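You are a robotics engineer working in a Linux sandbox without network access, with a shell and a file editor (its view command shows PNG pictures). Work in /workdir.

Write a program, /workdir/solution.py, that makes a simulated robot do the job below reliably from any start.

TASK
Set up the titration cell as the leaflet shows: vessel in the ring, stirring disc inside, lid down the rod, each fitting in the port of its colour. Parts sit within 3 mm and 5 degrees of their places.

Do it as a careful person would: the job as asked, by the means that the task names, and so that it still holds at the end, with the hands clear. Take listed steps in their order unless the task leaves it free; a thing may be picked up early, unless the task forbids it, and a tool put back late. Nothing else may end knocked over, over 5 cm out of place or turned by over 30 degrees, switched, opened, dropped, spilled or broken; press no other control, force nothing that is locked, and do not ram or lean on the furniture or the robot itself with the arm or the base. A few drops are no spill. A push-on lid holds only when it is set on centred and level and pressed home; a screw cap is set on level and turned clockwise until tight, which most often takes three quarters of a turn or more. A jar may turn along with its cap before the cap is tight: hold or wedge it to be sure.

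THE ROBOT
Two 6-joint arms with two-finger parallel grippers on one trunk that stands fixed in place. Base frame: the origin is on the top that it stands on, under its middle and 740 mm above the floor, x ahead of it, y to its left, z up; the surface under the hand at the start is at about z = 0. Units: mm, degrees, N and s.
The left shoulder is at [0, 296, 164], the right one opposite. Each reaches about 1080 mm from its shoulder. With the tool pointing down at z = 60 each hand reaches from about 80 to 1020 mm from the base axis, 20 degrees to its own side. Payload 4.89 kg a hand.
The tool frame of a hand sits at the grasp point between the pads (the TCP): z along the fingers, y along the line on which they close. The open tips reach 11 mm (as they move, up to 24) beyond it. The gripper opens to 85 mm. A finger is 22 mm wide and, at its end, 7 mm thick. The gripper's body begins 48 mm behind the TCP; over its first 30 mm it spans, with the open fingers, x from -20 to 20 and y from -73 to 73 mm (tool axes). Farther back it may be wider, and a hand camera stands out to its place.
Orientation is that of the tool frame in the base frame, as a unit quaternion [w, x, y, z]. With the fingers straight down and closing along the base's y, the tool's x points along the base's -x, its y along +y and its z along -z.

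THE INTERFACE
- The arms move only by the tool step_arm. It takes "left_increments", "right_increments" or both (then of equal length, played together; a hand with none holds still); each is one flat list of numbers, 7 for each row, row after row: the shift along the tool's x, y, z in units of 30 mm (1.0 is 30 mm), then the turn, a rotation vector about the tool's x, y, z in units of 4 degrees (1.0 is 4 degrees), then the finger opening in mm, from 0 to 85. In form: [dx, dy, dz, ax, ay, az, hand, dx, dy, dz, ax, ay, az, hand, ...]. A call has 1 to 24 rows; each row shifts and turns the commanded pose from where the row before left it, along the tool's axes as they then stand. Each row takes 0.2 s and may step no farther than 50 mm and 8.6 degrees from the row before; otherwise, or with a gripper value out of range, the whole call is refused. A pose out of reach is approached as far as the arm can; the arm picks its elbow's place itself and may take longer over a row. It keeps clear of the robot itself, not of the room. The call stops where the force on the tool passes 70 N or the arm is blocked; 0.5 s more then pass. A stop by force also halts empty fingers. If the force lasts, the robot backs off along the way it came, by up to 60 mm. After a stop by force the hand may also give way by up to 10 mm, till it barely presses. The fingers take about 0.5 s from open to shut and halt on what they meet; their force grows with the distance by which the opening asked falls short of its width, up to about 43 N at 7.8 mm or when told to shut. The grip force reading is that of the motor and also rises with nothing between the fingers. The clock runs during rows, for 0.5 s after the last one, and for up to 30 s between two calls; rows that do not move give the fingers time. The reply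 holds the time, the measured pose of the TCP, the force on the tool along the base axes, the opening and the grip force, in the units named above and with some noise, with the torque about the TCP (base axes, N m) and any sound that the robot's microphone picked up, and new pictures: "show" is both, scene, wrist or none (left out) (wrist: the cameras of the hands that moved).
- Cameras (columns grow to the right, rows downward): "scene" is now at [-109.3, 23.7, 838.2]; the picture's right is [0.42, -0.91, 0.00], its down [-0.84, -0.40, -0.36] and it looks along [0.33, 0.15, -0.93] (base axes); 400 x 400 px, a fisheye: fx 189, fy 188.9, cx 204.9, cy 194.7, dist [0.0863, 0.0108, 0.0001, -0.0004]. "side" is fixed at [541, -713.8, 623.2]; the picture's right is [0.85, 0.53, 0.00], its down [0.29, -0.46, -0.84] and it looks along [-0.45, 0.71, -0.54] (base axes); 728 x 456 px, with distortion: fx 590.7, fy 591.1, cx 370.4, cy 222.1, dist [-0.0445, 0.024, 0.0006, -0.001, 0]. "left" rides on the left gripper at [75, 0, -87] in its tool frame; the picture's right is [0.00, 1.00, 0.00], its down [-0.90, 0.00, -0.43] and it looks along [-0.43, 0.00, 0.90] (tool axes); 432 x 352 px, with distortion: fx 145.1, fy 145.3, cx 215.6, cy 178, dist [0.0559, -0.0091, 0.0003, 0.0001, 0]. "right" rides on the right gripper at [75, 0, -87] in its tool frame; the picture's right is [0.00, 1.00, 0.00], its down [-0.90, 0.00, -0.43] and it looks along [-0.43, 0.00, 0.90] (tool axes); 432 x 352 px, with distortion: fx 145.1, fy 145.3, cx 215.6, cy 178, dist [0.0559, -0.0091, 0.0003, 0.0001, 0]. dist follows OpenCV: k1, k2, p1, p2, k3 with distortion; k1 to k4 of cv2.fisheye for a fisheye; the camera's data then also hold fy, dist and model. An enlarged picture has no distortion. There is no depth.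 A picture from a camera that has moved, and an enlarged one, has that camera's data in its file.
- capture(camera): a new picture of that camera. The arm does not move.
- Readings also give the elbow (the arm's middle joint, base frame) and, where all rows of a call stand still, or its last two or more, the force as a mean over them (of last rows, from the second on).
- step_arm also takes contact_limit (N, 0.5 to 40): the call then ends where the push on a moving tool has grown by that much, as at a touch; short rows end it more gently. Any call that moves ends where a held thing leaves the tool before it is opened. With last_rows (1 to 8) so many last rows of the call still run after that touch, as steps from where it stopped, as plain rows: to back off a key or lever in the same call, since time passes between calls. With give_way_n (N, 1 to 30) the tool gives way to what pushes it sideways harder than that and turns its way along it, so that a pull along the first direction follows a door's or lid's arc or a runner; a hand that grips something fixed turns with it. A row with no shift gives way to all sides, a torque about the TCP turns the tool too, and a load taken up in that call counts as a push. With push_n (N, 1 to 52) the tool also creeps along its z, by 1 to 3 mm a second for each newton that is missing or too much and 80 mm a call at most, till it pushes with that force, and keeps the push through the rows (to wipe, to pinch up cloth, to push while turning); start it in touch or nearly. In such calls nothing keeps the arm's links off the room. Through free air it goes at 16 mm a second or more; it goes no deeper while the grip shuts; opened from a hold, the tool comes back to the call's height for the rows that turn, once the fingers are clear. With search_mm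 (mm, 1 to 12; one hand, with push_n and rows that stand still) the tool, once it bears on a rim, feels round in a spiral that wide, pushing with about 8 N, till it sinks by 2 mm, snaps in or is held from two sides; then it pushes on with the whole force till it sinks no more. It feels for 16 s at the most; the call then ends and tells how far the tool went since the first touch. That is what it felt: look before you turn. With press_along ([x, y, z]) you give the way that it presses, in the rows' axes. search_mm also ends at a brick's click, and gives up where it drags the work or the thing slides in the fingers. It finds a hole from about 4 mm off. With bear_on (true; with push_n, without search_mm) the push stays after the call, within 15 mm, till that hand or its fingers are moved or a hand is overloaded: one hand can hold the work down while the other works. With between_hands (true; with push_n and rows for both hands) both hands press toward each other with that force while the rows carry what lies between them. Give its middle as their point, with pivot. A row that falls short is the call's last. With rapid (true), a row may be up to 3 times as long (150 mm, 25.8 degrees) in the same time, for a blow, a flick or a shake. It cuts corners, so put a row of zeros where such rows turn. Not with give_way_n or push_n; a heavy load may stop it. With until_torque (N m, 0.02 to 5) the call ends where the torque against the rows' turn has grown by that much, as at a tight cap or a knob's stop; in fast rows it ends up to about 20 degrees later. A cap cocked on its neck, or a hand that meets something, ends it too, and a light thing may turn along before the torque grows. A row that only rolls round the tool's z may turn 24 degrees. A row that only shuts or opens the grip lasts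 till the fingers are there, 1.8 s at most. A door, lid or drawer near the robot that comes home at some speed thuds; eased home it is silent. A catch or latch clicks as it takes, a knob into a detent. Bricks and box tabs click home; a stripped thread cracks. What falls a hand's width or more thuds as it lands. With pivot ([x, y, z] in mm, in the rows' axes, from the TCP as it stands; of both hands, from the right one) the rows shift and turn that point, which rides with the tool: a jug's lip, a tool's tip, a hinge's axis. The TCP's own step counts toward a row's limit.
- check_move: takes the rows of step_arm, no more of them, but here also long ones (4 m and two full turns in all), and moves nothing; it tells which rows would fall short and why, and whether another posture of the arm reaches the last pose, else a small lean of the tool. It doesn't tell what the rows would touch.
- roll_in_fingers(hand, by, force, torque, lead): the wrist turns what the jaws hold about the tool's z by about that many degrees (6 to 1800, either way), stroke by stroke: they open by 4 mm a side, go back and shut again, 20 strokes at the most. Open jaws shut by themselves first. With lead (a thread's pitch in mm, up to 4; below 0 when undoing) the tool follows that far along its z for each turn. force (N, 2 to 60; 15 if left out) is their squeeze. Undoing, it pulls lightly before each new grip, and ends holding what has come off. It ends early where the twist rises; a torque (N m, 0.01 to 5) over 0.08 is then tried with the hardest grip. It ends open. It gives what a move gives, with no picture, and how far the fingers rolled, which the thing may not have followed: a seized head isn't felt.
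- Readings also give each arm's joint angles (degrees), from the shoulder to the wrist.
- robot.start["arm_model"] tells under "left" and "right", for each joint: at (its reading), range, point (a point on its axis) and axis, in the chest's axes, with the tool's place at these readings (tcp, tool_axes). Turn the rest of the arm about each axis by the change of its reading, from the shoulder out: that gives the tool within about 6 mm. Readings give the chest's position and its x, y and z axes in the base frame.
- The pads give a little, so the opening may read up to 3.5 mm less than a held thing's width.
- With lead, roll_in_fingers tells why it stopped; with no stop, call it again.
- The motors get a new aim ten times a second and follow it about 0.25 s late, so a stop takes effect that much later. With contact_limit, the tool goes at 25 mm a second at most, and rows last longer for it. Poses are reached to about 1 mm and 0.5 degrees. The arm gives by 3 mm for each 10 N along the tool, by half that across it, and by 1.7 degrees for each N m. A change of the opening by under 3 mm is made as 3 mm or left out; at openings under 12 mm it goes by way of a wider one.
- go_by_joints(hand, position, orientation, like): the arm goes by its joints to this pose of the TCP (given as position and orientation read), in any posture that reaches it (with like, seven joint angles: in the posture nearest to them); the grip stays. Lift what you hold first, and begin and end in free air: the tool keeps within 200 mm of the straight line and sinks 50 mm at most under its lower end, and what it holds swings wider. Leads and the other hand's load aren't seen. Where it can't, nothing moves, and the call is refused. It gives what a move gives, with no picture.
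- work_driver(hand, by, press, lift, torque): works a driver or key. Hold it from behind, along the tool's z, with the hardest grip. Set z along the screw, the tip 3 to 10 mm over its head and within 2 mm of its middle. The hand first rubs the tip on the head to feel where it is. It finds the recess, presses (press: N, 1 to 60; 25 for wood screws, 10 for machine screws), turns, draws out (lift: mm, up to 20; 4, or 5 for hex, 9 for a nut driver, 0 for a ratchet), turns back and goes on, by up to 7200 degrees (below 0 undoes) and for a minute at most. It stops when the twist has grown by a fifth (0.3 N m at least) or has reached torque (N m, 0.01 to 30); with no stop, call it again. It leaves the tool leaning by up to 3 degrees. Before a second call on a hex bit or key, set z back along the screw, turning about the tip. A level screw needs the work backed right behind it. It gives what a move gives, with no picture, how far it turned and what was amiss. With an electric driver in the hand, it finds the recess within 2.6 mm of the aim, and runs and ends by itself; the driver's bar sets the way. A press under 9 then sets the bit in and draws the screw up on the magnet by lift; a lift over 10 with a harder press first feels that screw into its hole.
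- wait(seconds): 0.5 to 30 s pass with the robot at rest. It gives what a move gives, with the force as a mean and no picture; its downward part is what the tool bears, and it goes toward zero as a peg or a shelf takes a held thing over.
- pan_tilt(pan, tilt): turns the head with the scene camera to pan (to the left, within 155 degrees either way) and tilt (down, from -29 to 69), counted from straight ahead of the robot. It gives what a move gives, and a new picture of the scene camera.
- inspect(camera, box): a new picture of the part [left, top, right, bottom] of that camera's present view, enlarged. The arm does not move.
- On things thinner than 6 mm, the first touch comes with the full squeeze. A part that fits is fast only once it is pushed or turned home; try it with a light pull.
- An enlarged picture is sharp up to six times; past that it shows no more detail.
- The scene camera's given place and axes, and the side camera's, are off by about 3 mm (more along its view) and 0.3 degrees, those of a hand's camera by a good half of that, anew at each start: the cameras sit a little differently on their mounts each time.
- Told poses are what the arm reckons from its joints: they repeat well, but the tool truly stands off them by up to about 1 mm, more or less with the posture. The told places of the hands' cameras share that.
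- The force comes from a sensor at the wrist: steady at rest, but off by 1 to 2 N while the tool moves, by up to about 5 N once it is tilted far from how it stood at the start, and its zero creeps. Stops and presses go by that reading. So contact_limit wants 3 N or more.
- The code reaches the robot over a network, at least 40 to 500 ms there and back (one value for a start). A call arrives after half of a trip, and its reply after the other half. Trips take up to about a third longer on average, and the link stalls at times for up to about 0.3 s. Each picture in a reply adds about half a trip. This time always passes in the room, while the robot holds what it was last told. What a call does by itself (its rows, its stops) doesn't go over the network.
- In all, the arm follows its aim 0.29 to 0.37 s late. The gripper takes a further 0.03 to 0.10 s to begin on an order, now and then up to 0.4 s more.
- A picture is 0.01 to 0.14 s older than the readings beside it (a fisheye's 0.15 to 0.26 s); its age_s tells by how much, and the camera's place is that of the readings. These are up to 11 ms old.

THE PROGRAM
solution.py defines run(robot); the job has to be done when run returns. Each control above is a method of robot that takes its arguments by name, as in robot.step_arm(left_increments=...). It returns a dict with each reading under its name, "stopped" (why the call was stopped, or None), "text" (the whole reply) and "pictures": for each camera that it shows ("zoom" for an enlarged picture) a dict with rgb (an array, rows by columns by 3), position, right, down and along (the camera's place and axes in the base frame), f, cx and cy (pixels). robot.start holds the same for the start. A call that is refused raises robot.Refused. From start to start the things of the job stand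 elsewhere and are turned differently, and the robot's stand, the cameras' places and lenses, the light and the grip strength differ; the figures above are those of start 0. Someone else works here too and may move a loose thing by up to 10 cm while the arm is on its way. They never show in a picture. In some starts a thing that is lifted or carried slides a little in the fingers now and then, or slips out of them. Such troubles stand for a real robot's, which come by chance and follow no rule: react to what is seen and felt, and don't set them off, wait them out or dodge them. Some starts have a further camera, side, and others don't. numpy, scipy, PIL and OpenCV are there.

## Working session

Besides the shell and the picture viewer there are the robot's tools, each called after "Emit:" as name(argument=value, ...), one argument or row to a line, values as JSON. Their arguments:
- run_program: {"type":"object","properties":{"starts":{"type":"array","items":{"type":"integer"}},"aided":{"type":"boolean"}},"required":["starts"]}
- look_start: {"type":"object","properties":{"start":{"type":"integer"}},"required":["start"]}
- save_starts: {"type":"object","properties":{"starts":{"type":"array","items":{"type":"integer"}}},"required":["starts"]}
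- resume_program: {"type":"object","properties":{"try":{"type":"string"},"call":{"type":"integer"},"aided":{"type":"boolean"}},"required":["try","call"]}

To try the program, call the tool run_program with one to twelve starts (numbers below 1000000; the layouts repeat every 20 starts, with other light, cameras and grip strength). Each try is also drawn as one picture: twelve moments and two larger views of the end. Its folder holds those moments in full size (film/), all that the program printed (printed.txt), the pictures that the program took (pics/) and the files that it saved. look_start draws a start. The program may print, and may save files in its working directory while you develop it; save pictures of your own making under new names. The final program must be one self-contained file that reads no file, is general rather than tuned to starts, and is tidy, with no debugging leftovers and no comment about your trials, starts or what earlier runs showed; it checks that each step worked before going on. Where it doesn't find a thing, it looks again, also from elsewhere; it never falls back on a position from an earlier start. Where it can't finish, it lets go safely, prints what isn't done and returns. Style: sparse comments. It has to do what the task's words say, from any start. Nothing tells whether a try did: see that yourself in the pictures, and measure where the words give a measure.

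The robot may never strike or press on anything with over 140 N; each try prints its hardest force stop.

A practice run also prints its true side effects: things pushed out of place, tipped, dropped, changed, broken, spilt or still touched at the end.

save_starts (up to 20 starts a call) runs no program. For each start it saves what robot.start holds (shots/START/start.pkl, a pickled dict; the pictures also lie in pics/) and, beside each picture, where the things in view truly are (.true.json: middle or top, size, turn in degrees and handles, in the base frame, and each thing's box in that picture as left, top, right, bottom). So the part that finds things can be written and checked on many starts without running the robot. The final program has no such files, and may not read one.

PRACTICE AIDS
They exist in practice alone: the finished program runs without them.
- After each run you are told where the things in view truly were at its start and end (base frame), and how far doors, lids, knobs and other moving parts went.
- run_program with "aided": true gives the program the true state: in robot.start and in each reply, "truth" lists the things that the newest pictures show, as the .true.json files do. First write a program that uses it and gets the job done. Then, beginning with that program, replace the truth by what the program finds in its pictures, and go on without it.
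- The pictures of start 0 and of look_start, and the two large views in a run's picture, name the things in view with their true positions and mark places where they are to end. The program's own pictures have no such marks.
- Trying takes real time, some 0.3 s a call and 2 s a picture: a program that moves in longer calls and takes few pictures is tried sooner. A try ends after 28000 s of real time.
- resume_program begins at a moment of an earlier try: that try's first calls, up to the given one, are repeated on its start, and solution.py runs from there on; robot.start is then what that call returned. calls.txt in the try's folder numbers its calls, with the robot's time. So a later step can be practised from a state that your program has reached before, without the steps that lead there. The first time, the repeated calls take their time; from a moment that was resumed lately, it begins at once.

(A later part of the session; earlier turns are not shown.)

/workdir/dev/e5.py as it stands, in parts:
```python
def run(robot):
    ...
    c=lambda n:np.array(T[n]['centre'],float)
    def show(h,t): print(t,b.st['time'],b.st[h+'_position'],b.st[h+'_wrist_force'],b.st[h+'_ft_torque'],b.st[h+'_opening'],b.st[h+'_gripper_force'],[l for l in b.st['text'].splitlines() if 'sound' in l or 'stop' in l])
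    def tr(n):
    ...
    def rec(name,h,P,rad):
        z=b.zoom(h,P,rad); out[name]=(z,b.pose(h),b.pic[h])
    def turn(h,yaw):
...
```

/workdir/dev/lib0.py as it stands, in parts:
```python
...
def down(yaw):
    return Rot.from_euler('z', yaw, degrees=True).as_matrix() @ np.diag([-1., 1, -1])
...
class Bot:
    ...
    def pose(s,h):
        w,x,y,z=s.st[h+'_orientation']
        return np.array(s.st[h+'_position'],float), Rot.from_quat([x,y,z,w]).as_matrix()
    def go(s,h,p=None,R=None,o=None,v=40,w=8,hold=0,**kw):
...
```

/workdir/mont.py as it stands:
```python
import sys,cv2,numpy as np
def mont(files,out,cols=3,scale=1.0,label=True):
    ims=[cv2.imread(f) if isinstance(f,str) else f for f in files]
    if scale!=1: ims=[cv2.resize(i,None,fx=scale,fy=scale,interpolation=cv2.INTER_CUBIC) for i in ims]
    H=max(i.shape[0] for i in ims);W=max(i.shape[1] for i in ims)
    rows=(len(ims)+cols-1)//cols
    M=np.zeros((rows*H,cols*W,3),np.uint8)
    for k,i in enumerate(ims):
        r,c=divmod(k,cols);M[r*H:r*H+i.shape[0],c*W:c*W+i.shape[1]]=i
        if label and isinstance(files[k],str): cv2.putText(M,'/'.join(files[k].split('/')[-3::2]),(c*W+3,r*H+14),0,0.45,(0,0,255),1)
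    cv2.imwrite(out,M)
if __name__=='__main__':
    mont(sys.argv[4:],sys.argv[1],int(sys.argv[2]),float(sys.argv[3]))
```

```bash
cd /workdir; cat runs/009_start6/printed.txt
```

```text
{'stopped': None, 'text': "left hand would fall short: row 2 (row 2: the arm would meet the robot's body; short by 64.0 mm and 0.0 degrees; no clear posture reaches the last pose from here; it does with the tool turned by [0.0, 15.0, 0.0] degrees about the base axes)", 'left hand would fall short': "row 2 (row 2: the arm would meet the robot's body; short by 64.0 mm and 0.0 degrees; no clear posture reaches the last pose from here; it does with the tool turned by [0.0, 15.0, 0.0] degrees about the base axes)", 'truth': [{'name': 'titration stand', 'centre': [260.0, -21.0, 80.0], 'size': [100.0, 140.0, 160.0], 'yaw': -115.0, 'tilt': 0, 'foot_top_z': [0.0, 160.0]}, {'name': 'titration vessel', 'centre': [297.0, 274.0, 48.0], 'size': [60.0, 60.0, 80.0], 'yaw': -97.0, 'tilt': 0, 'foot_top_z': [8.0, 88.0]}, {'name': 'stirring disc', 'centre': [231.0, 282.0, 13.0], 'size': [22.0, 22.0, 10.0], 'yaw': -97.0, 'tilt': 0, 'foot_top_z': [8.0, 18.0]}, {'name': 'cell lid', 'centre': [239.0, 158.0, 22.0], 'size': [70.0, 113.0, 27.0], 'yaw': 31.0, 'tilt': 0, 'foot_top_z': [8.0, 35.0]}, {'name': 'septum plug', 'centre': [297.0, -234.0, 76.0], 'size': [16.0, 16.0, 32.0], 'yaw': -99.0, 'tilt': 0, 'foot_top_z': [60.0, 92.0]}, {'name': 'dosing tip', 'centre': [311.0, -151.0, 61.0], 'size': [14.0, 14.0, 90.0], 'yaw': -99.0, 'tilt': 0, 'foot_top_z': [16.0, 106.0]}, {'name': 'platinum electrode', 'centre': [290.0, -275.0, 69.0], 'size': [15.0, 15.0, 111.0], 'yaw': -99.0, 'tilt': 0, 'foot_top_z': [13.0, 124.0]}, {'name': 'drying tube', 'centre': [304.0, -192.0, 102.0], 'size': [17.0, 17.0, 88.0], 'yaw': -99.0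, 'tilt': 0, 'foot_top_z': [58.0, 146.0]}, {'name': 'cell parts holder', 'centre': [262.0, 218.0, 4.0], 'size': [200.0, 140.0, 8.0], 'yaw': -97.0, 'tilt': 0, 'foot_top_z': [0.0, 8.0]}, {'name': 'fitting holder', 'centre': [296.0, -212.0, 37.0], 'size': [190.0, 80.0, 74.0], 'yaw': -99.0, 'tilt': 0, 'foot_top_z': [0.0, 74.0]}, {'name': 'lens wipe box', 'centre': [590.0, -510.0, 35.0], 'size': [110.0, 110.0, 70.0], 'yaw': -97.0, 'tilt': 0, 'foot_top_z': [0.0, 70.0]}, {'name': 'titration cell leaflet', 'centre': [539.0, -60.0, 133.0], 'size': [420.0, 193.0, 265.0], 'yaw': -89.0, 'tilt': 0, 'foot_top_z': [0.0, 265.0]}], 'pictures': {}}
-150 left hand would fall short: row 2 (row 2: the arm would meet the robot's body; short by 22.0 mm and 0.0 degrees; no clear posture reaches the last pose from here; it does with the tool turned by [13.0, 8.0, 0.0] degrees about the base axes)
-90 left hand would fall short: row 2 (row 2: the arm would meet the robot's body; short by 22.0 mm and 0.0 degrees; no clear posture reaches the last pose from here; it does with the tool turned by [0.0, 15.0, 0.0] degrees about the base axes)
-45 left hand would fall short: row 2 (row 2: the arm would meet the robot's body; short by 22.0 mm and 0.0 degrees; no clear posture reaches the last pose from here; it does with the tool turned by [-11.0, 11.0, 0.0] degrees about the base axes)
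45 left hand would fall short: row 2 (row 2: the arm would meet the robot's body; short by 22.0 mm and 0.0 degrees; no clear posture reaches the last pose from here; it does with the tool turned by [-11.0, 11.0, 0.0] degrees about the base axes)
90 left hand would fall short: row 2 (row 2: the arm would meet the robot's body; short by 22.0 mm and 0.0 degrees; no clear posture reaches the last pose from here; it does with the tool turned by [0.0, -15.0, 0.0] degrees about the base axes)
135 left hand would fall short: row 2 (row 2: the arm would meet the robot's body; short by 22.0 mm and 0.0 degrees; no clear posture reaches the last pose from here; it does with the tool turned by [0.0, -15.0, 0.0] degrees about the base axes)
[188, 327] 0 left hand would fall short: row 1, 2 (row 1: the arm would meet the robot's body; short by 10.0 mm and 0.0 degrees; no clear posture reaches the last pose from here; it does with the tool turned by [21.0, 21.0, 0.0] degrees about the base axes)
[188, 327] -90 left hand would fall short: row 1, 2 (row 1: the arm would meet the robot's body; short by 32.0 mm and 12.0 degrees; no clear posture reaches the last pose from here; it does with the tool turned by [15.0, 0.0, 0.0] degrees about the base axes)
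[188, 327] 90 left hand would fall short: row 1, 2 (row 1: the arm would meet the robot's body; short by 30.0 mm and 12.0 degrees; no clear posture reaches the last pose from here; it does with the tool turned by [15.0, 0.0, 0.0] degrees about the base axes)
[234, 328] 0 left hand would fall short: row 2 (row 2: the arm would meet the robot's body; short by 112.0 mm and 0.0 degrees; no clear posture reaches the last pose from here; it does with the tool turned by [11.0, 11.0, 0.0] degrees about the base axes)
[234, 328] -90 left hand would fall short: row 2 (row 2: the arm would meet the robot's body; short by 146.0 mm and 0.0 degrees; no clear posture reaches the last pose from here; it does with the tool turned by [0.0, 15.0, 0.0] degrees about the base axes)
[234, 328] 90 left hand would fall short: row 2 (row 2: the arm would meet the robot's body; short by 146.0 mm and 0.0 degrees; no clear posture reaches the last pose from here; it does with the tool turned by [0.0, 15.0, 0.0] degrees about the base axes)
[195, 288] 0 left hand would fall short: row 2 (row 2: the arm would meet the robot's body; short by 121.0 mm and 0.0 degrees; no clear posture reaches the last pose from here; it does with the tool turned by [11.0, 11.0, 0.0] degrees about the base axes)
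[195, 288] -90 left hand would fall short: row 2 (row 2: the arm would meet the robot's body; short by 172.0 mm and 1.0 degrees; no clear posture reaches the last pose from here; it does with the tool turned by [0.0, 15.0, 0.0] degrees about the base axes)
[195, 288] 90 left hand would fall short: row 1, 2 (row 1: the arm would meet the robot's body; short by 3.0 mm and 1.0 degrees; no clear posture reaches the last pose from here; it does with the tool turned by [0.0, 15.0, 0.0] degrees about the base axes)
[277, 427] 0 left hand would fall short: row 2 (row 2: the arm would meet the robot's body; short by 29.0 mm and 0.0 degrees; no clear posture reaches the last pose from here; it does with the tool turned by [-11.0, 11.0, 0.0] degrees about the base axes)
[277, 427] -90 left hand would fall short: row 2 (row 2: the arm would meet the robot's body; short by 29.0 mm and 0.0 degrees; no clear posture reaches the last pose from here; it does with the tool turned by [0.0, 15.0, 0.0] degrees about the base axes)
[277, 427] 90 left hand would fall short: row 2 (row 2: the arm would meet the robot's body; short by 29.0 mm and 0.0 degrees; no clear posture reaches the last pose from here; it does with the tool turned by [-11.0, 11.0, 0.0] degrees about the base axes)
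[188, 151] 0 every row is in reach
[188, 151] -90 every row is in reach
[188, 151] 90 every row is in reach
[224, 282] 0 left hand would fall short: row 2 (row 2: the arm would meet the robot's body; short by 84.0 mm and 0.0 degrees; no clear posture reaches the last pose from here; it does with the tool turned by [0.0, 15.0, 0.0] degrees about the base axes)
[224, 282] -90 left hand would fall short: row 2 (row 2: the arm would meet the robot's body; short by 32.0 mm and 0.0 degrees; no clear posture reaches the last pose from here; it does with the tool turned by [0.0, 15.0, 0.0] degrees about the base axes)
[224, 282] 90 left hand would fall short: row 2 (row 2: the arm would meet the robot's body; short by 32.0 mm and 0.0 degrees; no clear posture reaches the last pose from here; it does with the tool turned by [0.0, -15.0, 0.0] degrees about the base axes)
[205, -353] 0 right hand would fall short: row 2 (row 2: the arm would meet the robot's body; short by 136.0 mm and 0.0 degrees; no clear posture reaches the last pose from here; it does with the tool turned by [-30.0, 0.0, 0.0] degrees about the base axes)
[205, -353] -90 right hand would fall short: row 2 (row 2: the arm would meet the robot's body; short by 146.0 mm and 0.0 degrees; no clear posture reaches the last pose from here; it does with the tool turned by [-30.0, 0.0, 0.0] degrees about the base axes)
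[205, -353] 90 right hand would fall short: row 2 (row 2: the arm would meet the robot's body; short by 146.0 mm and 0.0 degrees; no clear posture reaches the last pose from here; it does with the tool turned by [-30.0, 0.0, 0.0] degrees about the base axes)
[213, -304] 0 right hand would fall short: row 2 (row 2: the arm would meet the robot's body; short by 49.0 mm and 0.0 degrees; no clear posture reaches the last pose from here; it does with the tool turned by [-15.0, 0.0, 0.0] degrees about the base axes)
[213, -304] -90 right hand would fall short: row 2 (row 2: the arm would meet the robot's body; short by 102.0 mm and 0.0 degrees; no clear posture reaches the last pose from here; it does with the tool turned by [-11.0, -11.0, 0.0] degrees about the base axes)
[213, -304] 90 right hand would fall short: row 2 (row 2: the arm would meet the robot's body; short by 102.0 mm and 0.0 degrees; no clear posture reaches the last pose from here; it does with the tool turned by [-11.0, -11.0, 0.0] degrees about the base axes)
[303, -462] 0 every row is in reach
[303, -462] -90 every row is in reach
[303, -462] 90 every row is in reach
time: 17.8
left_position: [230.3, 282.6, 101.9]
left_orientation: [0.0, 0.001, 1.0, 0.0]
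left_wrist_force: [-0.2, 0.0, -0.3]
left_ft_torque: [0.0, -0.04, 0.01]
left_opening: 85.1
left_gripper_force: 0.0
left_joint angles: [1.1, -44.9, 0.0, 152.9, 108.0, 90.0, 1.0]
left_elbow: [-240.0, 419.0, 464.9]
left hand out of reach, approached as far as the arm can: row 6 (row 6: the arm would meet the robot's body; short by 12.0 mm and 0.0 degrees)
right_position: [350.6, -399.7, 340.1]
right_orientation: [0.0, 0.0, 1.0, -0.001]
right_wrist_force: [0.2, 0.0, 0.5]
right_ft_torque: [0.01, 0.03, 0.01]
right_opening: 85.1
right_gripper_force: 0.0
right_joint angles: [-23.4, -32.6, 0.0, 113.8, 81.2, 90.0, -23.4]
right_elbow: [-147.0, -323.1, 522.1]
left joints allow a turn about the tool's z of: [0.0, 0.0]
chest position: [-0.1, -0.0, 164.1]
chest axes: [[1.0, 0.0, 0.0], [0.0, 1.0, 0.0], [0.0, 0.0, 1.0]]
head pan, tilt: [-30.5, 68.8]
```

```bash
cd /workdir; cat > dev/e7.py <<'EOF'
def run(robot):
    b=Bot(robot)
    for h in ('left','right'):
        p,R=b.pose(h); b.go(h,[p[0],p[1],400]); 
    def chk(h,poses):
        p0,R0=b.pose(h); rows=[]
        for p,R in poses:
            rows+=list(R0.T@(np.array(p)-p0)/30)+list(Rot.from_matrix(R0.T@R).as_rotvec(degrees=True)/4)+[85]
            p0,R0=np.array(p),R
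        return robot.check_move(**{h+'_increments':[float(x) for x in rows]})['text']
    b.go('left',[520,420,480],down(0)); b.go('right',[520,-420,480],down(0)); print(b.st['text'])
    robot.capture(camera='side'); robot.pan_tilt(pan=0,tilt=62)
    for h,s in (('left',1),('right',-1)):
      if s==-1: b.go('left',[520,420,480],down(0))
      b.go(h,[330,0,330]); 
      for z in ((30,) if s==-1 else (100,)):
        print(h,z)
        for x in (130,170,210,250,290,330):
            line=''
            for y in range(200,521,40):
                Y=y*-s
                t=chk(h,[([x,Y,300],down(-s*70)),([x,Y,z],down(-s*70))])
                line+=' ok ' if 'every' in t else (' B  ' if 'body' in t else ' A  ' if 'other' in t else ' R  ')
                if 'every' not in t and y in (320,520): last=t
            print(x,line)
        print(last)
    h='right'
    for yaw in (0,90):
      for z in (30,75,200):
        line=''
        for r in range(180,290,12):
            P=[60+r*.8,-420+r*.6]
            t=chk(h,[(P+[330],down(yaw)),(P+[z],down(yaw))])
            line+=f' {r}:'+('ok' if 'every' in t else 'x')
        print(yaw,z,line)
EOF
cat dev/lib0.py dev/e7.py > solution.py
```

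```text
(no output)
```

Emit:
run_program(
  starts=[11],
  aided=true,
)

```text
start 11: the program ran to its end; ended at 44 s after 177 calls; force stops 0; side effects: none; picture: runs/010_start11/film.png
truly, at the start (base frame, mm): titration stand middle [225.0, -16.0, 80.0], turned 146.0 degrees; titration vessel middle [264.0, 278.0, 48.0], turned 78.0 degrees; stirring disc middle [188.0, 327.0, 10.0], turned 23.0 degrees; cell lid middle [188.0, 151.0, 22.0], turned -66.0 degrees; septum plug middle [207.0, -311.0, 76.0], turned -93.0 degrees; dosing tip middle [212.0, -227.0, 61.0], turned -93.0 degrees; platinum electrode middle [205.0, -353.0, 69.0], turned -93.0 degrees; drying tube middle [210.0, -269.0, 102.0], turned -93.0 degrees; lens wipe box middle [540.0, -510.0, 35.0], turned -97.0 degrees; titration cell leaflet middle [455.0, 0.0, 133.0], turned -98.0 degrees
truly, at the end (base frame, mm): titration stand middle [225.0, -16.0, 80.0], turned 146.0 degrees; titration vessel middle [264.0, 278.0, 48.0], turned 78.0 degrees; stirring disc middle [188.0, 327.0, 10.0], turned 23.0 degrees; cell lid middle [188.0, 151.0, 22.0], turned -66.0 degrees; septum plug middle [207.0, -311.0, 76.0], turned -93.0 degrees; dosing tip middle [212.0, -227.0, 61.0], turned -93.0 degrees; platinum electrode middle [205.0, -353.0, 69.0], turned -93.0 degrees; drying tube middle [210.0, -269.0, 102.0], turned -93.0 degrees; titration cell leaflet middle [455.0, 0.0, 133.0], turned -98.0 degrees; cell parts holder middle [209.0, 220.0, 4.0], turned -93.0 degrees; fitting holder middle [205.0, -290.0, 37.0], turned -93.0 degrees
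time: 7.2
left_position: [520.5, 419.9, 481.3]
left_orientation: [0.001, 0.0, 1.0, 0.0]
left_wrist_force: [0.3, -0.6, 0.1]
left_ft_torque: [0.09, 0.03, 0.03]
left_opening: 85.2
left_gripper_force: 0.0
left_joint angles: [-16.9, -3.7, 0.0, 73.6, 69.9, 90.0, -16.9]
left_elbow: [36.0, 405.0, 588.0]
right_position: [519.1, -420.0, 480.3]
right_orientation: [0.002, 0.001, 1.0, -0.001]
right_wrist_force: [0.1, 0.2, -0.6]
right_ft_torque: [-0.01, 0.02, -0.02]
right_opening: 85.2
right_gripper_force: 0.0
right_joint angles: [-16.9, -4.1, 0.0, 74.1, 70.2, 90.0, -16.9]
right_elbow: [33.1, -404.9, 587.7]
right joints allow a turn about the tool's z of: [190.0, -150.0]
chest position: [-0.0, -0.1, 164.0]
chest axes: [[1.0, 0.0, 0.0], [0.0, 1.0, 0.0], [0.0, 0.0, 1.0]]
head pan, tilt: [-7.9, 54.4]
left 100
130  A   A   A   A   A   A   A   A   A  
170  A   A   A   A   A   A   A   A   A  
210  A   A   A   A   A   A   A   A   A  
250  ok  ok  A   ok  A   A   A   R   R  
290  ok  ok  ok  ok  ok  A   A   R   R  
330  ok  ok  ok  ok  ok  A   A   R   R  
left hand would fall short: row 1, 2 (row 1: joint 3 at its end (1 is at the shoulder); short by 153.0 mm and 20.0 degrees; no clear posture reaches the last pose from here)
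right 30
130  A   A   A   A   A   A   A   A   A  
170  A   A   A   A   A   A   A   A   A  
210  A   A   A   A   A   A   A   A   A  
250  ok  A   A   ok  A   A   A   R   R  
290  ok  ok  ok  ok  ok  A   A   R   R  
330  ok  ok  ok  ok  ok  A   A   R   R  
right hand would fall short: row 1, 2 (row 1: joint 3 at its end (1 is at the shoulder); short by 153.0 mm and 20.0 degrees; no clear posture reaches the last pose from here; it does with the tool turned by [28.0, -10.0, 0.0] degrees about the base axes)
0 30  180:x 192:x 204:x 216:x 228:x 240:x 252:ok 264:ok 276:ok 288:ok
0 75  180:x 192:x 204:x 216:x 228:ok 240:ok 252:ok 264:ok 276:ok 288:ok
0 200  180:ok 192:ok 204:ok 216:ok 228:ok 240:ok 252:ok 264:ok 276:ok 288:ok
90 30  180:x 192:x 204:x 216:x 228:x 240:x 252:ok 264:ok 276:ok 288:ok
90 75  180:x 192:x 204:x 216:ok 228:ok 240:ok 252:ok 264:ok 276:ok 288:ok
90 200  180:x 192:ok 204:ok 216:ok 228:ok 240:ok 252:ok 264:ok 276:ok 288:ok
```

```bash
cd /workdir; cat runs/010_start11/printed.txt; ls runs/010_start11/pics; python3 mont.py v/a.png 2 1.3 $(ls runs/010_start11/pics/*.png | tail -2)
```

```text
time: 7.2
left_position: [520.5, 419.9, 481.3]
left_orientation: [0.001, 0.0, 1.0, 0.0]
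left_wrist_force: [0.3, -0.6, 0.1]
left_ft_torque: [0.09, 0.03, 0.03]
left_opening: 85.2
left_gripper_force: 0.0
left_joint angles: [-16.9, -3.7, 0.0, 73.6, 69.9, 90.0, -16.9]
left_elbow: [36.0, 405.0, 588.0]
right_position: [519.1, -420.0, 480.3]
right_orientation: [0.002, 0.001, 1.0, -0.001]
right_wrist_force: [0.1, 0.2, -0.6]
right_ft_torque: [-0.01, 0.02, -0.02]
right_opening: 85.2
right_gripper_force: 0.0
right_joint angles: [-16.9, -4.1, 0.0, 74.1, 70.2, 90.0, -16.9]
right_elbow: [33.1, -404.9, 587.7]
right joints allow a turn about the tool's z of: [190.0, -150.0]
chest position: [-0.0, -0.1, 164.0]
chest axes: [[1.0, 0.0, 0.0], [0.0, 1.0, 0.0], [0.0, 0.0, 1.0]]
head pan, tilt: [-7.9, 54.4]
left 100
130  A   A   A   A   A   A   A   A   A  
170  A   A   A   A   A   A   A   A   A  
210  A   A   A   A   A   A   A   A   A  
250  ok  ok  A   ok  A   A   A   R   R  
290  ok  ok  ok  ok  ok  A   A   R   R  
330  ok  ok  ok  ok  ok  A   A   R   R  
left hand would fall short: row 1, 2 (row 1: joint 3 at its end (1 is at the shoulder); short by 153.0 mm and 20.0 degrees; no clear posture reaches the last pose from here)
right 30
130  A   A   A   A   A   A   A   A   A  
170  A   A   A   A   A   A   A   A   A  
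210  A   A   A   A   A   A   A   A   A  
250  ok  A   A   ok  A   A   A   R   R  
290  ok  ok  ok  ok  ok  A   A   R   R  
330  ok  ok  ok  ok  ok  A   A   R   R  
right hand would fall short: row 1, 2 (row 1: joint 3 at its end (1 is at the shoulder); short by 153.0 mm and 20.0 degrees; no clear posture reaches the last pose from here; it does with the tool turned by [28.0, -10.0, 0.0] degrees about the base axes)
0 30  180:x 192:x 204:x 216:x 228:x 240:x 252:ok 264:ok 276:ok 288:ok
0 75  180:x 192:x 204:x 216:x 228:ok 240:ok 252:ok 264:ok 276:ok 288:ok
0 200  180:ok 192:ok 204:ok 216:ok 228:ok 240:ok 252:ok 264:ok 276:ok 288:ok
90 30  180:x 192:x 204:x 216:x 228:x 240:x 252:ok 264:ok 276:ok 288:ok
90 75  180:x 192:x 204:x 216:ok 228:ok 240:ok 252:ok 264:ok 276:ok 288:ok
90 200  180:x 192:ok 204:ok 216:ok 228:ok 240:ok 252:ok 264:ok 276:ok 288:ok
000_left.json
000_left.png
000_right.json
000_right.png
000_scene.json
000_scene.png
000_side.json
000_side.png
006_side.json
006_side.png
007_scene.json
007_scene.png
```

View /workdir/v/a.png

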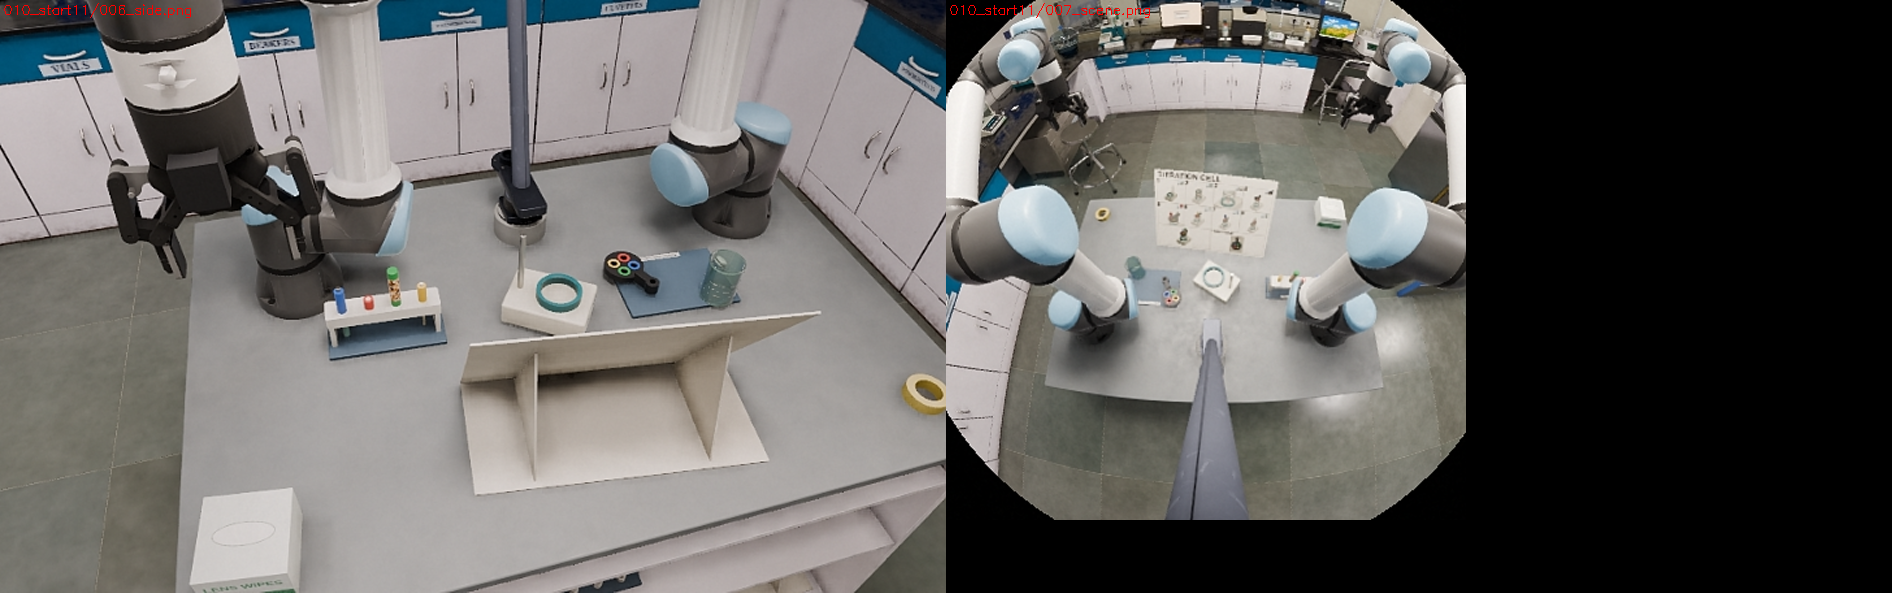

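```bash
cd /workdir; cat > dev/e7.py <<'EOF'
def run(robot):
    b=Bot(robot)
    for h in ('left','right'):
        p,R=b.pose(h); b.go(h,[p[0],p[1],400]); 
    def chk(h,poses):
        p0,R0=b.pose(h); rows=[]
        for p,R in poses:
            rows+=list(R0.T@(np.array(p)-p0)/30)+list(Rot.from_matrix(R0.T@R).as_rotvec(degrees=True)/4)+[85]
            p0,R0=np.array(p),R
        return robot.check_move(**{h+'_increments':[float(x) for x in rows]})['text']
    h='right'
    for park in ([520,420,480],[430,300,620],[330,200,640]):
        b.go(h,[400,-300,400]); 
        b.go('left',park,down(0)); print(b.st['left_joint angles'],b.st['left_position'])
        b.go(h,[330,-100,260]); 
        robot.capture(camera='side')
        for P in ([188,327],[234,328],[195,288],[277,427],[224,282],[250,400]):
          for yaw in (0,70,-110):
            t=chk(h,[([330,0,260],down(yaw)),(P+[220],down(yaw)),(P+[30],down(yaw))])
            print(P,yaw,t[26:])
EOF
cat dev/lib0.py dev/e7.py > solution.py
```

```text
(no output)
```

Emit:
run_program(
  starts=[11],
  aided=true,
)

```text
start 11: the program ran to its end; ended at 31 s after 68 calls; force stops 0; side effects: none; picture: runs/011_start11/film.png
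truly, at the start (base frame, mm): titration stand middle [225.0, -16.0, 80.0], turned 146.0 degrees; titration vessel middle [264.0, 278.0, 48.0], turned 78.0 degrees; stirring disc middle [188.0, 327.0, 10.0], turned 23.0 degrees; cell lid middle [188.0, 151.0, 22.0], turned -66.0 degrees; septum plug middle [207.0, -311.0, 76.0], turned -93.0 degrees; dosing tip middle [212.0, -227.0, 61.0], turned -93.0 degrees; platinum electrode middle [205.0, -353.0, 69.0], turned -93.0 degrees; drying tube middle [210.0, -269.0, 102.0], turned -93.0 degrees; lens wipe box middle [540.0, -510.0, 35.0], turned -97.0 degrees; titration cell leaflet middle [455.0, 0.0, 133.0], turned -98.0 degrees
truly, at the end (base frame, mm): titration stand middle [225.0, -16.0, 80.0], turned 146.0 degrees; titration vessel middle [264.0, 278.0, 48.0], turned 78.0 degrees; stirring disc middle [188.0, 327.0, 10.0], turned 23.0 degrees; cell lid middle [188.0, 151.0, 22.0], turned -66.0 degrees; septum plug middle [207.0, -311.0, 76.0], turned -93.0 degrees; dosing tip middle [212.0, -227.0, 61.0], turned -93.0 degrees; platinum electrode middle [205.0, -353.0, 69.0], turned -93.0 degrees; drying tube middle [210.0, -269.0, 102.0], turned -93.0 degrees; titration cell leaflet middle [455.0, 0.0, 133.0], turned -98.0 degrees; fitting holder middle [205.0, -290.0, 37.0], turned -93.0 degrees; cell parts holder middle [209.0, 220.0, 4.0], turned -93.0 degrees
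last pose from here; it does with the tool turned by [14.0, 6.0, 0.0] degrees about the base axes)
[224, 282] 0 t: row 3 (row 3: the arm would meet the other arm; short by 131.0 mm and 0.0 degrees; no clear posture reaches the last pose from here; it does with the tool turned by [0.0, 15.0, 0.0] degrees about the base axes)
[224, 282] 70 
[224, 282] -110 
[250, 400] 0 
[250, 400] 70 
[250, 400] -110 t: row 2, 3 (row 2: joint 6 at its end (1 is at the shoulder); short by 24.0 mm and 1.0 degrees; no clear posture reaches the last pose from here; it does with the tool turned by [5.0, 14.0, 0.0] degrees about the base axes)
[16.7, -4.8, 0.0, 45.9, 41.1, 90.1, 16.7] [330.2, 199.4, 641.0]
[188, 327] 0 t: row 3 (row 3: the arm would meet the other arm; short by 92.0 mm and 0.0 degrees; no clear posture reaches the last pose from here; it does with the tool turned by [0.0, 15.0, 0.0] degrees about the base axes)
[188, 327] 70 t: row 3 (row 3: the arm would meet the other arm; short by 137.0 mm and 0.0 degrees; no clear posture reaches the last pose from here; it does with the tool turned by [5.0, 14.0, 0.0] degrees about the base axes)
[188, 327] -110 t: row 2, 3 (row 2: joint 6 at its end (1 is at the shoulder); short by 68.0 mm and 1.0 degrees; no clear posture reaches the last pose from here; it does with the tool turned by [5.0, 14.0, 0.0] degrees about the base axes)
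[234, 328] 0 
[234, 328] 70 
[234, 328] -110 
[195, 288] 0 t: row 3 (row 3: the arm would meet the other arm; short by 70.0 mm and 0.0 degrees; no clear posture reaches the last pose from here; it does with the tool turned by [-11.0, 11.0, 0.0] degrees about the base axes)
[195, 288] 70 
[195, 288] -110 t: row 2, 3 (row 2: joint 6 at its end (1 is at the shoulder); short by 36.0 mm and 1.0 degrees; no clear posture reaches the last pose from here; it does with the tool turned by [5.0, 14.0, 0.0] degrees about the base axes)
[277, 427] 0 
[277, 427] 70 
[277, 427] -110 t: row 2 (row 2: joint 6 at its end (1 is at the shoulder); short by 13.0 mm and 1.0 degrees; no clear posture reaches the last pose from here; it does with the tool turned by [14.0, 6.0, 0.0] degrees about the base axes)
[224, 282] 0 
[224, 282] 70 
[224, 282] -110 
[250, 400] 0 
[250, 400] 70 
[250, 400] -110 t: row 2, 3 (row 2: joint 6 at its end (1 is at the shoulder); short by 24.0 mm and 1.0 degrees; no clear posture reaches the last pose from here; it does with the tool turned by [5.0, 14.0, 0.0] degrees about the base axes)
```

```bash
cd /workdir; cut -c1-170 runs/011_start11/printed.txt
```

```text
[-17.0, -3.9, 0.0, 73.7, 70.0, 89.8, -17.1] [520.1, 420.0, 481.2]
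[188, 327] 0 t: row 2, 3 (row 2: the arm would meet the other arm; short by 92.0 mm and 0.0 degrees; no clear posture reaches the last pose from here)
[188, 327] 70 t: row 2, 3 (row 2: the arm would meet the other arm; short by 95.0 mm and 0.0 degrees; no clear posture reaches the last pose from here; it does with the t
[188, 327] -110 t: row 2, 3 (row 2: the arm would meet the other arm; short by 95.0 mm and 0.0 degrees; no clear posture reaches the last pose from here; it does with the
[234, 328] 0 t: row 3 (row 3: the arm would meet the other arm; short by 154.0 mm and 0.0 degrees; no clear posture reaches the last pose from here; it does with the tool
[234, 328] 70 t: row 3 (row 3: the arm would meet the other arm; short by 119.0 mm and 0.0 degrees; another posture of the arm reaches the last pose)
[234, 328] -110 t: row 3 (row 3: the arm would meet the other arm; short by 119.0 mm and 1.0 degrees; no clear posture reaches the last pose from here; it does with the t
[195, 288] 0 t: row 2, 3 (row 2: the arm would meet the other arm; short by 57.0 mm and 0.0 degrees; no clear posture reaches the last pose from here)
[195, 288] 70 t: row 2, 3 (row 2: the arm would meet the other arm; short by 66.0 mm and 0.0 degrees; no clear posture reaches the last pose from here)
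[195, 288] -110 t: row 2, 3 (row 2: the arm would meet the other arm; short by 66.0 mm and 0.0 degrees; no clear posture reaches the last pose from here)
[277, 427] 0 
[277, 427] 70 
[277, 427] -110 t: row 2 (row 2: joint 6 at its end (1 is at the shoulder); short by 13.0 mm and 1.0 degrees; no clear posture reaches the last pose from here; it does wi
[224, 282] 0 t: row 2, 3 (row 2: the arm would meet the other arm; short by 24.0 mm and 0.0 degrees; no clear posture reaches the last pose from here; it does with the to
[224, 282] 70 t: row 2, 3 (row 2: the arm would meet the other arm; short by 28.0 mm and 0.0 degrees; no clear posture reaches the last pose from here; it does with the t
[224, 282] -110 t: row 2, 3 (row 2: the arm would meet the other arm; short by 28.0 mm and 0.0 degrees; no clear posture reaches the last pose from here; it does with the
[250, 400] 0 
[250, 400] 70 
[250, 400] -110 t: row 2, 3 (row 2: joint 6 at its end (1 is at the shoulder); short by 24.0 mm and 1.0 degrees; no clear posture reaches the last pose from here; it does
[-2.2, -2.4, 0.0, 48.3, 46.2, 90.1, -2.2] [430.0, 300.8, 619.7]
[188, 327] 0 t: row 2, 3 (row 2: the arm would meet the other arm; short by 41.0 mm and 0.0 degrees; no clear posture reaches the last pose from here; it does with the to
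[188, 327] 70 t: row 3 (row 3: the arm would meet the other arm; short by 150.0 mm and 0.0 degrees; no clear posture reaches the last pose from here; it does with the too
[188, 327] -110 t: row 2, 3 (row 2: joint 6 at its end (1 is at the shoulder); short by 68.0 mm and 1.0 degrees; no clear posture reaches the last pose from here; it does
[234, 328] 0 t: row 3 (row 3: the arm would meet the other arm; short by 64.0 mm and 0.0 degrees; no clear posture reaches the last pose from here; it does with the tool 
[234, 328] 70 
[234, 328] -110 
[195, 288] 0 t: row 2, 3 (row 2: the arm would meet the other arm; short by 21.0 mm and 0.0 degrees; no clear posture reaches the last pose from here; it does with the to
[195, 288] 70 t: row 2, 3 (row 2: the arm would meet the other arm; short by 16.0 mm and 0.0 degrees; no clear posture reaches the last pose from here; it does with the t
[195, 288] -110 t: row 2, 3 (row 2: joint 6 at its end (1 is at the shoulder); short by 36.0 mm and 1.0 degrees; no clear posture reaches the last pose from here; it does
[277, 427] 0 
[277, 427] 70 
[277, 427] -110 t: row 2 (row 2: joint 6 at its end (1 is at the shoulder); short by 13.0 mm and 1.0 degrees; no clear posture reaches the last pose from here; it does wi
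[224, 282] 0 t: row 3 (row 3: the arm would meet the other arm; short by 131.0 mm and 0.0 degrees; no clear posture reaches the last pose from here; it does with the tool
[224, 282] 70 
[224, 282] -110 
[250, 400] 0 
[250, 400] 70 
[250, 400] -110 t: row 2, 3 (row 2: joint 6 at its end (1 is at the shoulder); short by 24.0 mm and 1.0 degrees; no clear posture reaches the last pose from here; it does
[16.7, -4.8, 0.0, 45.9, 41.1, 90.1, 16.7] [330.2, 199.4, 641.0]
[188, 327] 0 t: row 3 (row 3: the arm would meet the other arm; short by 92.0 mm and 0.0 degrees; no clear posture reaches the last pose from here; it does with the tool 
[188, 327] 70 t: row 3 (row 3: the arm would meet the other arm; short by 137.0 mm and 0.0 degrees; no clear posture reaches the last pose from here; it does with the too
[188, 327] -110 t: row 2, 3 (row 2: joint 6 at its end (1 is at the shoulder); short by 68.0 mm and 1.0 degrees; no clear posture reaches the last pose from here; it does
[234, 328] 0 
[234, 328] 70 
[234, 328] -110 
[195, 288] 0 t: row 3 (row 3: the arm would meet the other arm; short by 70.0 mm and 0.0 degrees; no clear posture reaches the last pose from here; it does with the tool 
[195, 288] 70 
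[195, 288] -110 t: row 2, 3 (row 2: joint 6 at its end (1 is at the shoulder); short by 36.0 mm and 1.0 degrees; no clear posture reaches the last pose from here; it does
[277, 427] 0 
[277, 427] 70 
[277, 427] -110 t: row 2 (row 2: joint 6 at its end (1 is at the shoulder); short by 13.0 mm and 1.0 degrees; no clear posture reaches the last pose from here; it does wi
[224, 282] 0 
[224, 282] 70 
[224, 282] -110 
[250, 400] 0 
[250, 400] 70 
[250, 400] -110 t: row 2, 3 (row 2: joint 6 at its end (1 is at the shoulder); short by 24.0 mm and 1.0 degrees; no clear posture reaches the last pose from here; it does
```

```bash
cd /workdir; sed -i "s/out\[name\]=(z,b.pose(h),b.pic\[h\])/out[name]=(z,b.pose('left'),b.pose('right'),b.pic[h])/; s/,\[l for l in b.st\['text'\].splitlines() if 'sound' in l or 'stop' in l\]/,[l for l in b.st['text'].splitlines() if not l.startswith(('left_','right_','time','chest','head','stopped','left joints','right joints'))]/" dev/e5.py; cat dev/lib0.py dev/e5.py > solution.py
```

```text
(no output)
```

Emit:
run_program(
  starts=[18],
  aided=true,
)

```text
start 18: the program ran to its end; ended at 259 s after 183 calls; force stops 2, the hardest at 86 N; side effects: tc vessel is still touched; picture: runs/012_start18/film.png
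truly, at the start (base frame, mm): titration stand middle [348.0, -4.0, 80.0], turned 160.0 degrees; titration vessel middle [378.0, 312.0, 48.0], turned -89.0 degrees; stirring disc middle [312.0, 312.0, 13.0], turned -89.0 degrees; cell lid middle [363.0, 188.0, 22.0], turned -35.0 degrees; septum plug middle [297.0, -250.0, 76.0], turned -95.0 degrees; dosing tip middle [303.0, -166.0, 61.0], turned -95.0 degrees; platinum electrode middle [293.0, -291.0, 69.0], turned -95.0 degrees; drying tube middle [300.0, -208.0, 102.0], turned -95.0 degrees; titration cell leaflet middle [573.0, -20.0, 133.0], turned -91.0 degrees; cell parts holder middle [350.0, 252.0, 4.0], turned -89.0 degrees; fitting holder middle [294.0, -228.0, 37.0], turned -95.0 degrees; lens wipe box middle [640.0, -510.0, 35.0], turned -97.0 degrees
truly, at the end (base frame, mm): titration stand middle [299.0, 30.0, 80.0], turned 161.0 degrees; titration vessel middle [300.0, 299.0, 275.0], turned 160.0 degrees; stirring disc middle [302.0, 299.0, 244.0], turned 169.0 degrees; cell lid middle [365.0, 187.0, 22.0], turned -35.0 degrees; septum plug middle [386.0, 47.0, 8.0], turned -7.0 degrees; dosing tip middle [417.0, 11.0, 7.0], turned -52.0 degrees; platinum electrode middle [413.0, -74.0, 8.0], turned -99.0 degrees; drying tube middle [339.0, 2.0, 90.0], turned 160.0 degrees; cell parts holder middle [350.0, 252.0, 4.0], turned -89.0 degrees; titration cell leaflet middle [573.0, -20.0, 133.0], turned -91.0 degrees; fitting holder middle [294.0, -228.0, 37.0], turned -94.0 degrees
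, 187.0, 22.0], 'yaw': -35.0, 'tilt': 0}
grip septum plug 123.7 [296.6, -250.0, 101.1] [-0.4, 1.0, 1.3] [-0.15, -0.05, 0.01] 16.1 39.9 ['stops so far: 2, the hardest at 86 N']
lift 125.5 [297.5, -249.9, 124.7] [-1.1, 0.2, -0.6] [-0.03, -0.16, -0.01] 16.1 40.1 ['stops so far: 2, the hardest at 86 N']
over 138.2 [369.1, 17.9, 182.7] [0.0, 0.4, 0.7] [-0.06, 0.0, -0.01] 16.1 40.0 ['stops so far: 2, the hardest at 86 N']
down 141.7 [369.0, 17.7, 159.6] [-1.1, 0.3, 1.2] [-0.03, -0.14, 0.0] 16.1 40.1 ['stops so far: 2, the hardest at 86 N']
   to seat -4.400000000000006
    {'name': 'septum plug', 'centre': [367.0, 18.0, 16.0], 'yaw': 176.0, 'tilt': 0}
grip dosing tip 157.0 [302.7, -166.4, 108.1] [-1.4, 0.5, 1.4] [-0.08, -0.2, 0.0] 14.0 39.4 ['stops so far: 2, the hardest at 86 N']
lift 160.6 [302.4, -166.6, 175.6] [-0.7, 0.3, 0.3] [-0.05, -0.1, 0.0] 14.0 39.1 ['stops so far: 2, the hardest at 86 N']
over 171.5 [345.3, 26.5, 234.6] [-1.1, -0.2, 0.6] [0.03, -0.16, 0.02] 14.0 39.9 ['stops so far: 2, the hardest at 86 N']
down 180.2 [345.9, 26.4, 166.1] [-0.7, 0.6, 0.5] [-0.07, -0.09, 0.01] 14.0 39.8 ['stops so far: 2, the hardest at 86 N']
   to seat -4.900000000000006
    {'name': 'dosing tip', 'centre': [399.0, 25.0, 7.0], 'yaw': 121.0, 'tilt': 90}
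grip platinum electrode 197.2 [293.5, -290.6, 121.6] [-0.6, 0.4, 1.2] [-0.06, -0.08, 0.0] 14.7 39.3 ['stops so far: 2, the hardest at 86 N']
lift 201.0 [293.8, -290.5, 191.3] [-1.2, 0.6, -0.5] [-0.08, -0.17, -0.01] 14.7 39.5 ['stops so far: 2, the hardest at 86 N']
over 212.8 [360.9, -5.9, 250.5] [-0.3, 0.0, -0.1] [0.0, -0.05, 0.0] 14.7 40.1 ['stops so far: 2, the hardest at 86 N']
down 221.9 [360.8, -6.6, 178.8] [-0.7, 0.4, 0.2] [-0.06, -0.09, 0.01] 14.7 39.4 ['stops so far: 2, the hardest at 86 N']
   to seat -5.199999999999989
    {'name': 'platinum electrode', 'centre': [413.0, -74.0, 8.0], 'yaw': -99.0, 'tilt': 90}
grip drying tube 237.9 [300.1, -208.5, 144.1] [-1.3, 0.5, 0.9] [-0.06, -0.2, 0.0] 16.8 39.7 ['stops so far: 2, the hardest at 86 N']
lift 239.9 [299.9, -207.9, 169.6] [-0.5, 0.3, 0.0] [-0.05, -0.07, -0.01] 16.8 39.6 ['stops so far: 2, the hardest at 86 N']
over 250.8 [336.6, 2.9, 228.3] [-0.4, -0.4, 0.0] [0.06, -0.05, 0.0] 16.8 39.8 ['stops so far: 2, the hardest at 86 N']
down 254.5 [337.9, 2.3, 203.3] [-0.7, 0.6, 0.4] [-0.09, -0.09, 0.01] 16.8 40.2 ['stops so far: 2, the hardest at 86 N']
   to seat -3.6999999999999886
    {'name': 'drying tube', 'centre': [339.0, 2.0, 90.0], 'yaw': 160.0, 'tilt': 0}
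```

```bash
cd /workdir; cut -c1-220 runs/012_start18/printed.txt
```

```text
yaw -110.0
at vessel 12.0 [378.7, 311.9, 73.8] [0.1, 0.0, 0.1] [0.01, 0.0, 0.03] 85.0 0.0 []
grip 14.0 [378.7, 311.8, 74.1] [0.3, 0.2, 1.4] [0.0, 0.02, 0.02] 59.8 40.3 []
lift 16.4 [377.4, 311.8, 229.8] [0.1, 0.1, -1.1] [-0.02, 0.01, 0.0] 59.8 40.4 []
over 22.1 [353.3, 10.3, 135.2] [0.4, 0.3, -0.8] [-0.03, 0.05, 0.03] 59.8 39.7 []
    {'name': 'titration vessel', 'centre': [354.0, 11.0, 109.0], 'yaw': 161.0, 'tilt': 0}
stopped stopped in row 7 (left hand): the force on the tool changed by as much as was asked; the commanded pose now lies on the row's line, as far along as the tool got
down 24.6 [353.2, 10.0, 125.0] [-0.4, -0.7, -0.3] [-0.09, 0.06, 0.0] 59.8 39.8 []
    {'name': 'titration vessel', 'centre': [354.0, 11.0, 99.0], 'yaw': 161.0, 'tilt': 0}
    {'name': 'titration vessel', 'centre': [353.0, 10.0, 86.0], 'yaw': 160.0, 'tilt': 0}
grip 38.0 [312.2, 312.1, 34.8] [0.2, 0.1, 0.8] [-0.02, 0.03, 0.02] 22.0 39.6 []
lift 40.8 [311.8, 312.2, 230.0] [0.3, 0.1, -0.3] [0.01, 0.04, 0.01] 22.0 39.9 []
over 47.2 [353.5, 10.9, 159.7] [0.1, 0.1, 0.0] [-0.01, 0.0, 0.02] 21.7 39.3 []
stopped stopped in row 19 (left hand): the force on the tool changed by as much as was asked; the commanded pose now lies on the row's line, as far along as the tool got
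down 51.8 [353.1, 9.1, 110.6] [-0.2, 0.6, 1.6] [-0.08, -0.03, 0.01] 21.7 39.5 []
    {'name': 'stirring disc', 'centre': [354.0, 10.0, 89.0], 'yaw': 179.0, 'tilt': 0}
open 55.8 [352.9, 9.2, 113.4] [0.1, 0.6, 0.2] [-0.04, 0.02, 0.01] 23.1 0.1 []
    {'name': 'stirring disc', 'centre': [354.0, 9.0, 55.0], 'yaw': 169.0, 'tilt': 0}
    {'name': 'stirring disc', 'centre': [353.0, 10.0, 162.0], 'yaw': 169.0, 'tilt': 1}
    {'name': 'titration vessel', 'centre': [353.0, 10.0, 193.0], 'yaw': 160.0, 'tilt': 1}
stopped stopped in row 10 (left hand): the force on the tool passed its limit at 79 N (the readings are from after the stop); the commanded pose is now the measured one
stopped stopped in row 2 (left hand): the force on the tool passed its limit at 86 N (the readings are from after the stop); the commanded pose is now the measured one
grip 76.7 [354.9, 169.0, 92.0] [-0.2, 0.3, 0.2] [-0.04, -0.02, 0.02] 23.1 0.1 ['stops so far: 2, the hardest at 86 N']
lift 78.9 [349.8, 170.4, 228.9] [-0.3, 0.1, -1.3] [0.0, -0.05, -0.01] 23.1 0.0 ['stops so far: 2, the hardest at 86 N']
    {'name': 'cell lid', 'centre': [365.0, 187.0, 22.0], 'yaw': -35.0, 'tilt': 0}
over 88.7 [352.6, 10.4, 184.8] [-0.1, -0.1, -0.7] [0.02, -0.02, 0.02] 23.1 0.0 ['stops so far: 2, the hardest at 86 N']
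down 91.4 [353.8, 10.4, 170.0] [0.1, 0.1, -0.8] [0.02, 0.02, 0.03] 23.1 0.1 ['stops so far: 2, the hardest at 86 N']
down 93.4 [353.6, 9.3, 159.2] [-0.1, 0.4, -0.7] [-0.04, -0.03, 0.02] 23.1 0.1 ['stops so far: 2, the hardest at 86 N']
down 95.2 [353.3, 10.6, 150.5] [0.3, 0.4, -0.7] [-0.05, 0.03, 0.03] 23.1 0.1 ['stops so far: 2, the hardest at 86 N']
down 96.8 [353.1, 9.8, 143.0] [0.3, 0.3, -0.6] [-0.03, 0.04, 0.02] 23.1 0.0 ['stops so far: 2, the hardest at 86 N']
down 98.6 [353.1, 10.0, 133.7] [-0.1, 0.3, -0.8] [-0.03, -0.03, 0.03] 23.1 0.0 ['stops so far: 2, the hardest at 86 N']
    {'name': 'cell lid', 'centre': [365.0, 187.0, 22.0], 'yaw': -35.0, 'tilt': 0}
    {'name': 'cell lid', 'centre': [365.0, 187.0, 22.0], 'yaw': -35.0, 'tilt': 0}
grip septum plug 123.7 [296.6, -250.0, 101.1] [-0.4, 1.0, 1.3] [-0.15, -0.05, 0.01] 16.1 39.9 ['stops so far: 2, the hardest at 86 N']
lift 125.5 [297.5, -249.9, 124.7] [-1.1, 0.2, -0.6] [-0.03, -0.16, -0.01] 16.1 40.1 ['stops so far: 2, the hardest at 86 N']
over 138.2 [369.1, 17.9, 182.7] [0.0, 0.4, 0.7] [-0.06, 0.0, -0.01] 16.1 40.0 ['stops so far: 2, the hardest at 86 N']
down 141.7 [369.0, 17.7, 159.6] [-1.1, 0.3, 1.2] [-0.03, -0.14, 0.0] 16.1 40.1 ['stops so far: 2, the hardest at 86 N']
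   to seat -4.400000000000006
    {'name': 'septum plug', 'centre': [367.0, 18.0, 16.0], 'yaw': 176.0, 'tilt': 0}
grip dosing tip 157.0 [302.7, -166.4, 108.1] [-1.4, 0.5, 1.4] [-0.08, -0.2, 0.0] 14.0 39.4 ['stops so far: 2, the hardest at 86 N']
lift 160.6 [302.4, -166.6, 175.6] [-0.7, 0.3, 0.3] [-0.05, -0.1, 0.0] 14.0 39.1 ['stops so far: 2, the hardest at 86 N']
over 171.5 [345.3, 26.5, 234.6] [-1.1, -0.2, 0.6] [0.03, -0.16, 0.02] 14.0 39.9 ['stops so far: 2, the hardest at 86 N']
down 180.2 [345.9, 26.4, 166.1] [-0.7, 0.6, 0.5] [-0.07, -0.09, 0.01] 14.0 39.8 ['stops so far: 2, the hardest at 86 N']
   to seat -4.900000000000006
    {'name': 'dosing tip', 'centre': [399.0, 25.0, 7.0], 'yaw': 121.0, 'tilt': 90}
grip platinum electrode 197.2 [293.5, -290.6, 121.6] [-0.6, 0.4, 1.2] [-0.06, -0.08, 0.0] 14.7 39.3 ['stops so far: 2, the hardest at 86 N']
lift 201.0 [293.8, -290.5, 191.3] [-1.2, 0.6, -0.5] [-0.08, -0.17, -0.01] 14.7 39.5 ['stops so far: 2, the hardest at 86 N']
over 212.8 [360.9, -5.9, 250.5] [-0.3, 0.0, -0.1] [0.0, -0.05, 0.0] 14.7 40.1 ['stops so far: 2, the hardest at 86 N']
down 221.9 [360.8, -6.6, 178.8] [-0.7, 0.4, 0.2] [-0.06, -0.09, 0.01] 14.7 39.4 ['stops so far: 2, the hardest at 86 N']
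   to seat -5.199999999999989
    {'name': 'platinum electrode', 'centre': [413.0, -74.0, 8.0], 'yaw': -99.0, 'tilt': 90}
grip drying tube 237.9 [300.1, -208.5, 144.1] [-1.3, 0.5, 0.9] [-0.06, -0.2, 0.0] 16.8 39.7 ['stops so far: 2, the hardest at 86 N']
lift 239.9 [299.9, -207.9, 169.6] [-0.5, 0.3, 0.0] [-0.05, -0.07, -0.01] 16.8 39.6 ['stops so far: 2, the hardest at 86 N']
over 250.8 [336.6, 2.9, 228.3] [-0.4, -0.4, 0.0] [0.06, -0.05, 0.0] 16.8 39.8 ['stops so far: 2, the hardest at 86 N']
down 254.5 [337.9, 2.3, 203.3] [-0.7, 0.6, 0.4] [-0.09, -0.09, 0.01] 16.8 40.2 ['stops so far: 2, the hardest at 86 N']
   to seat -3.6999999999999886
    {'name': 'drying tube', 'centre': [339.0, 2.0, 90.0], 'yaw': 160.0, 'tilt': 0}
```

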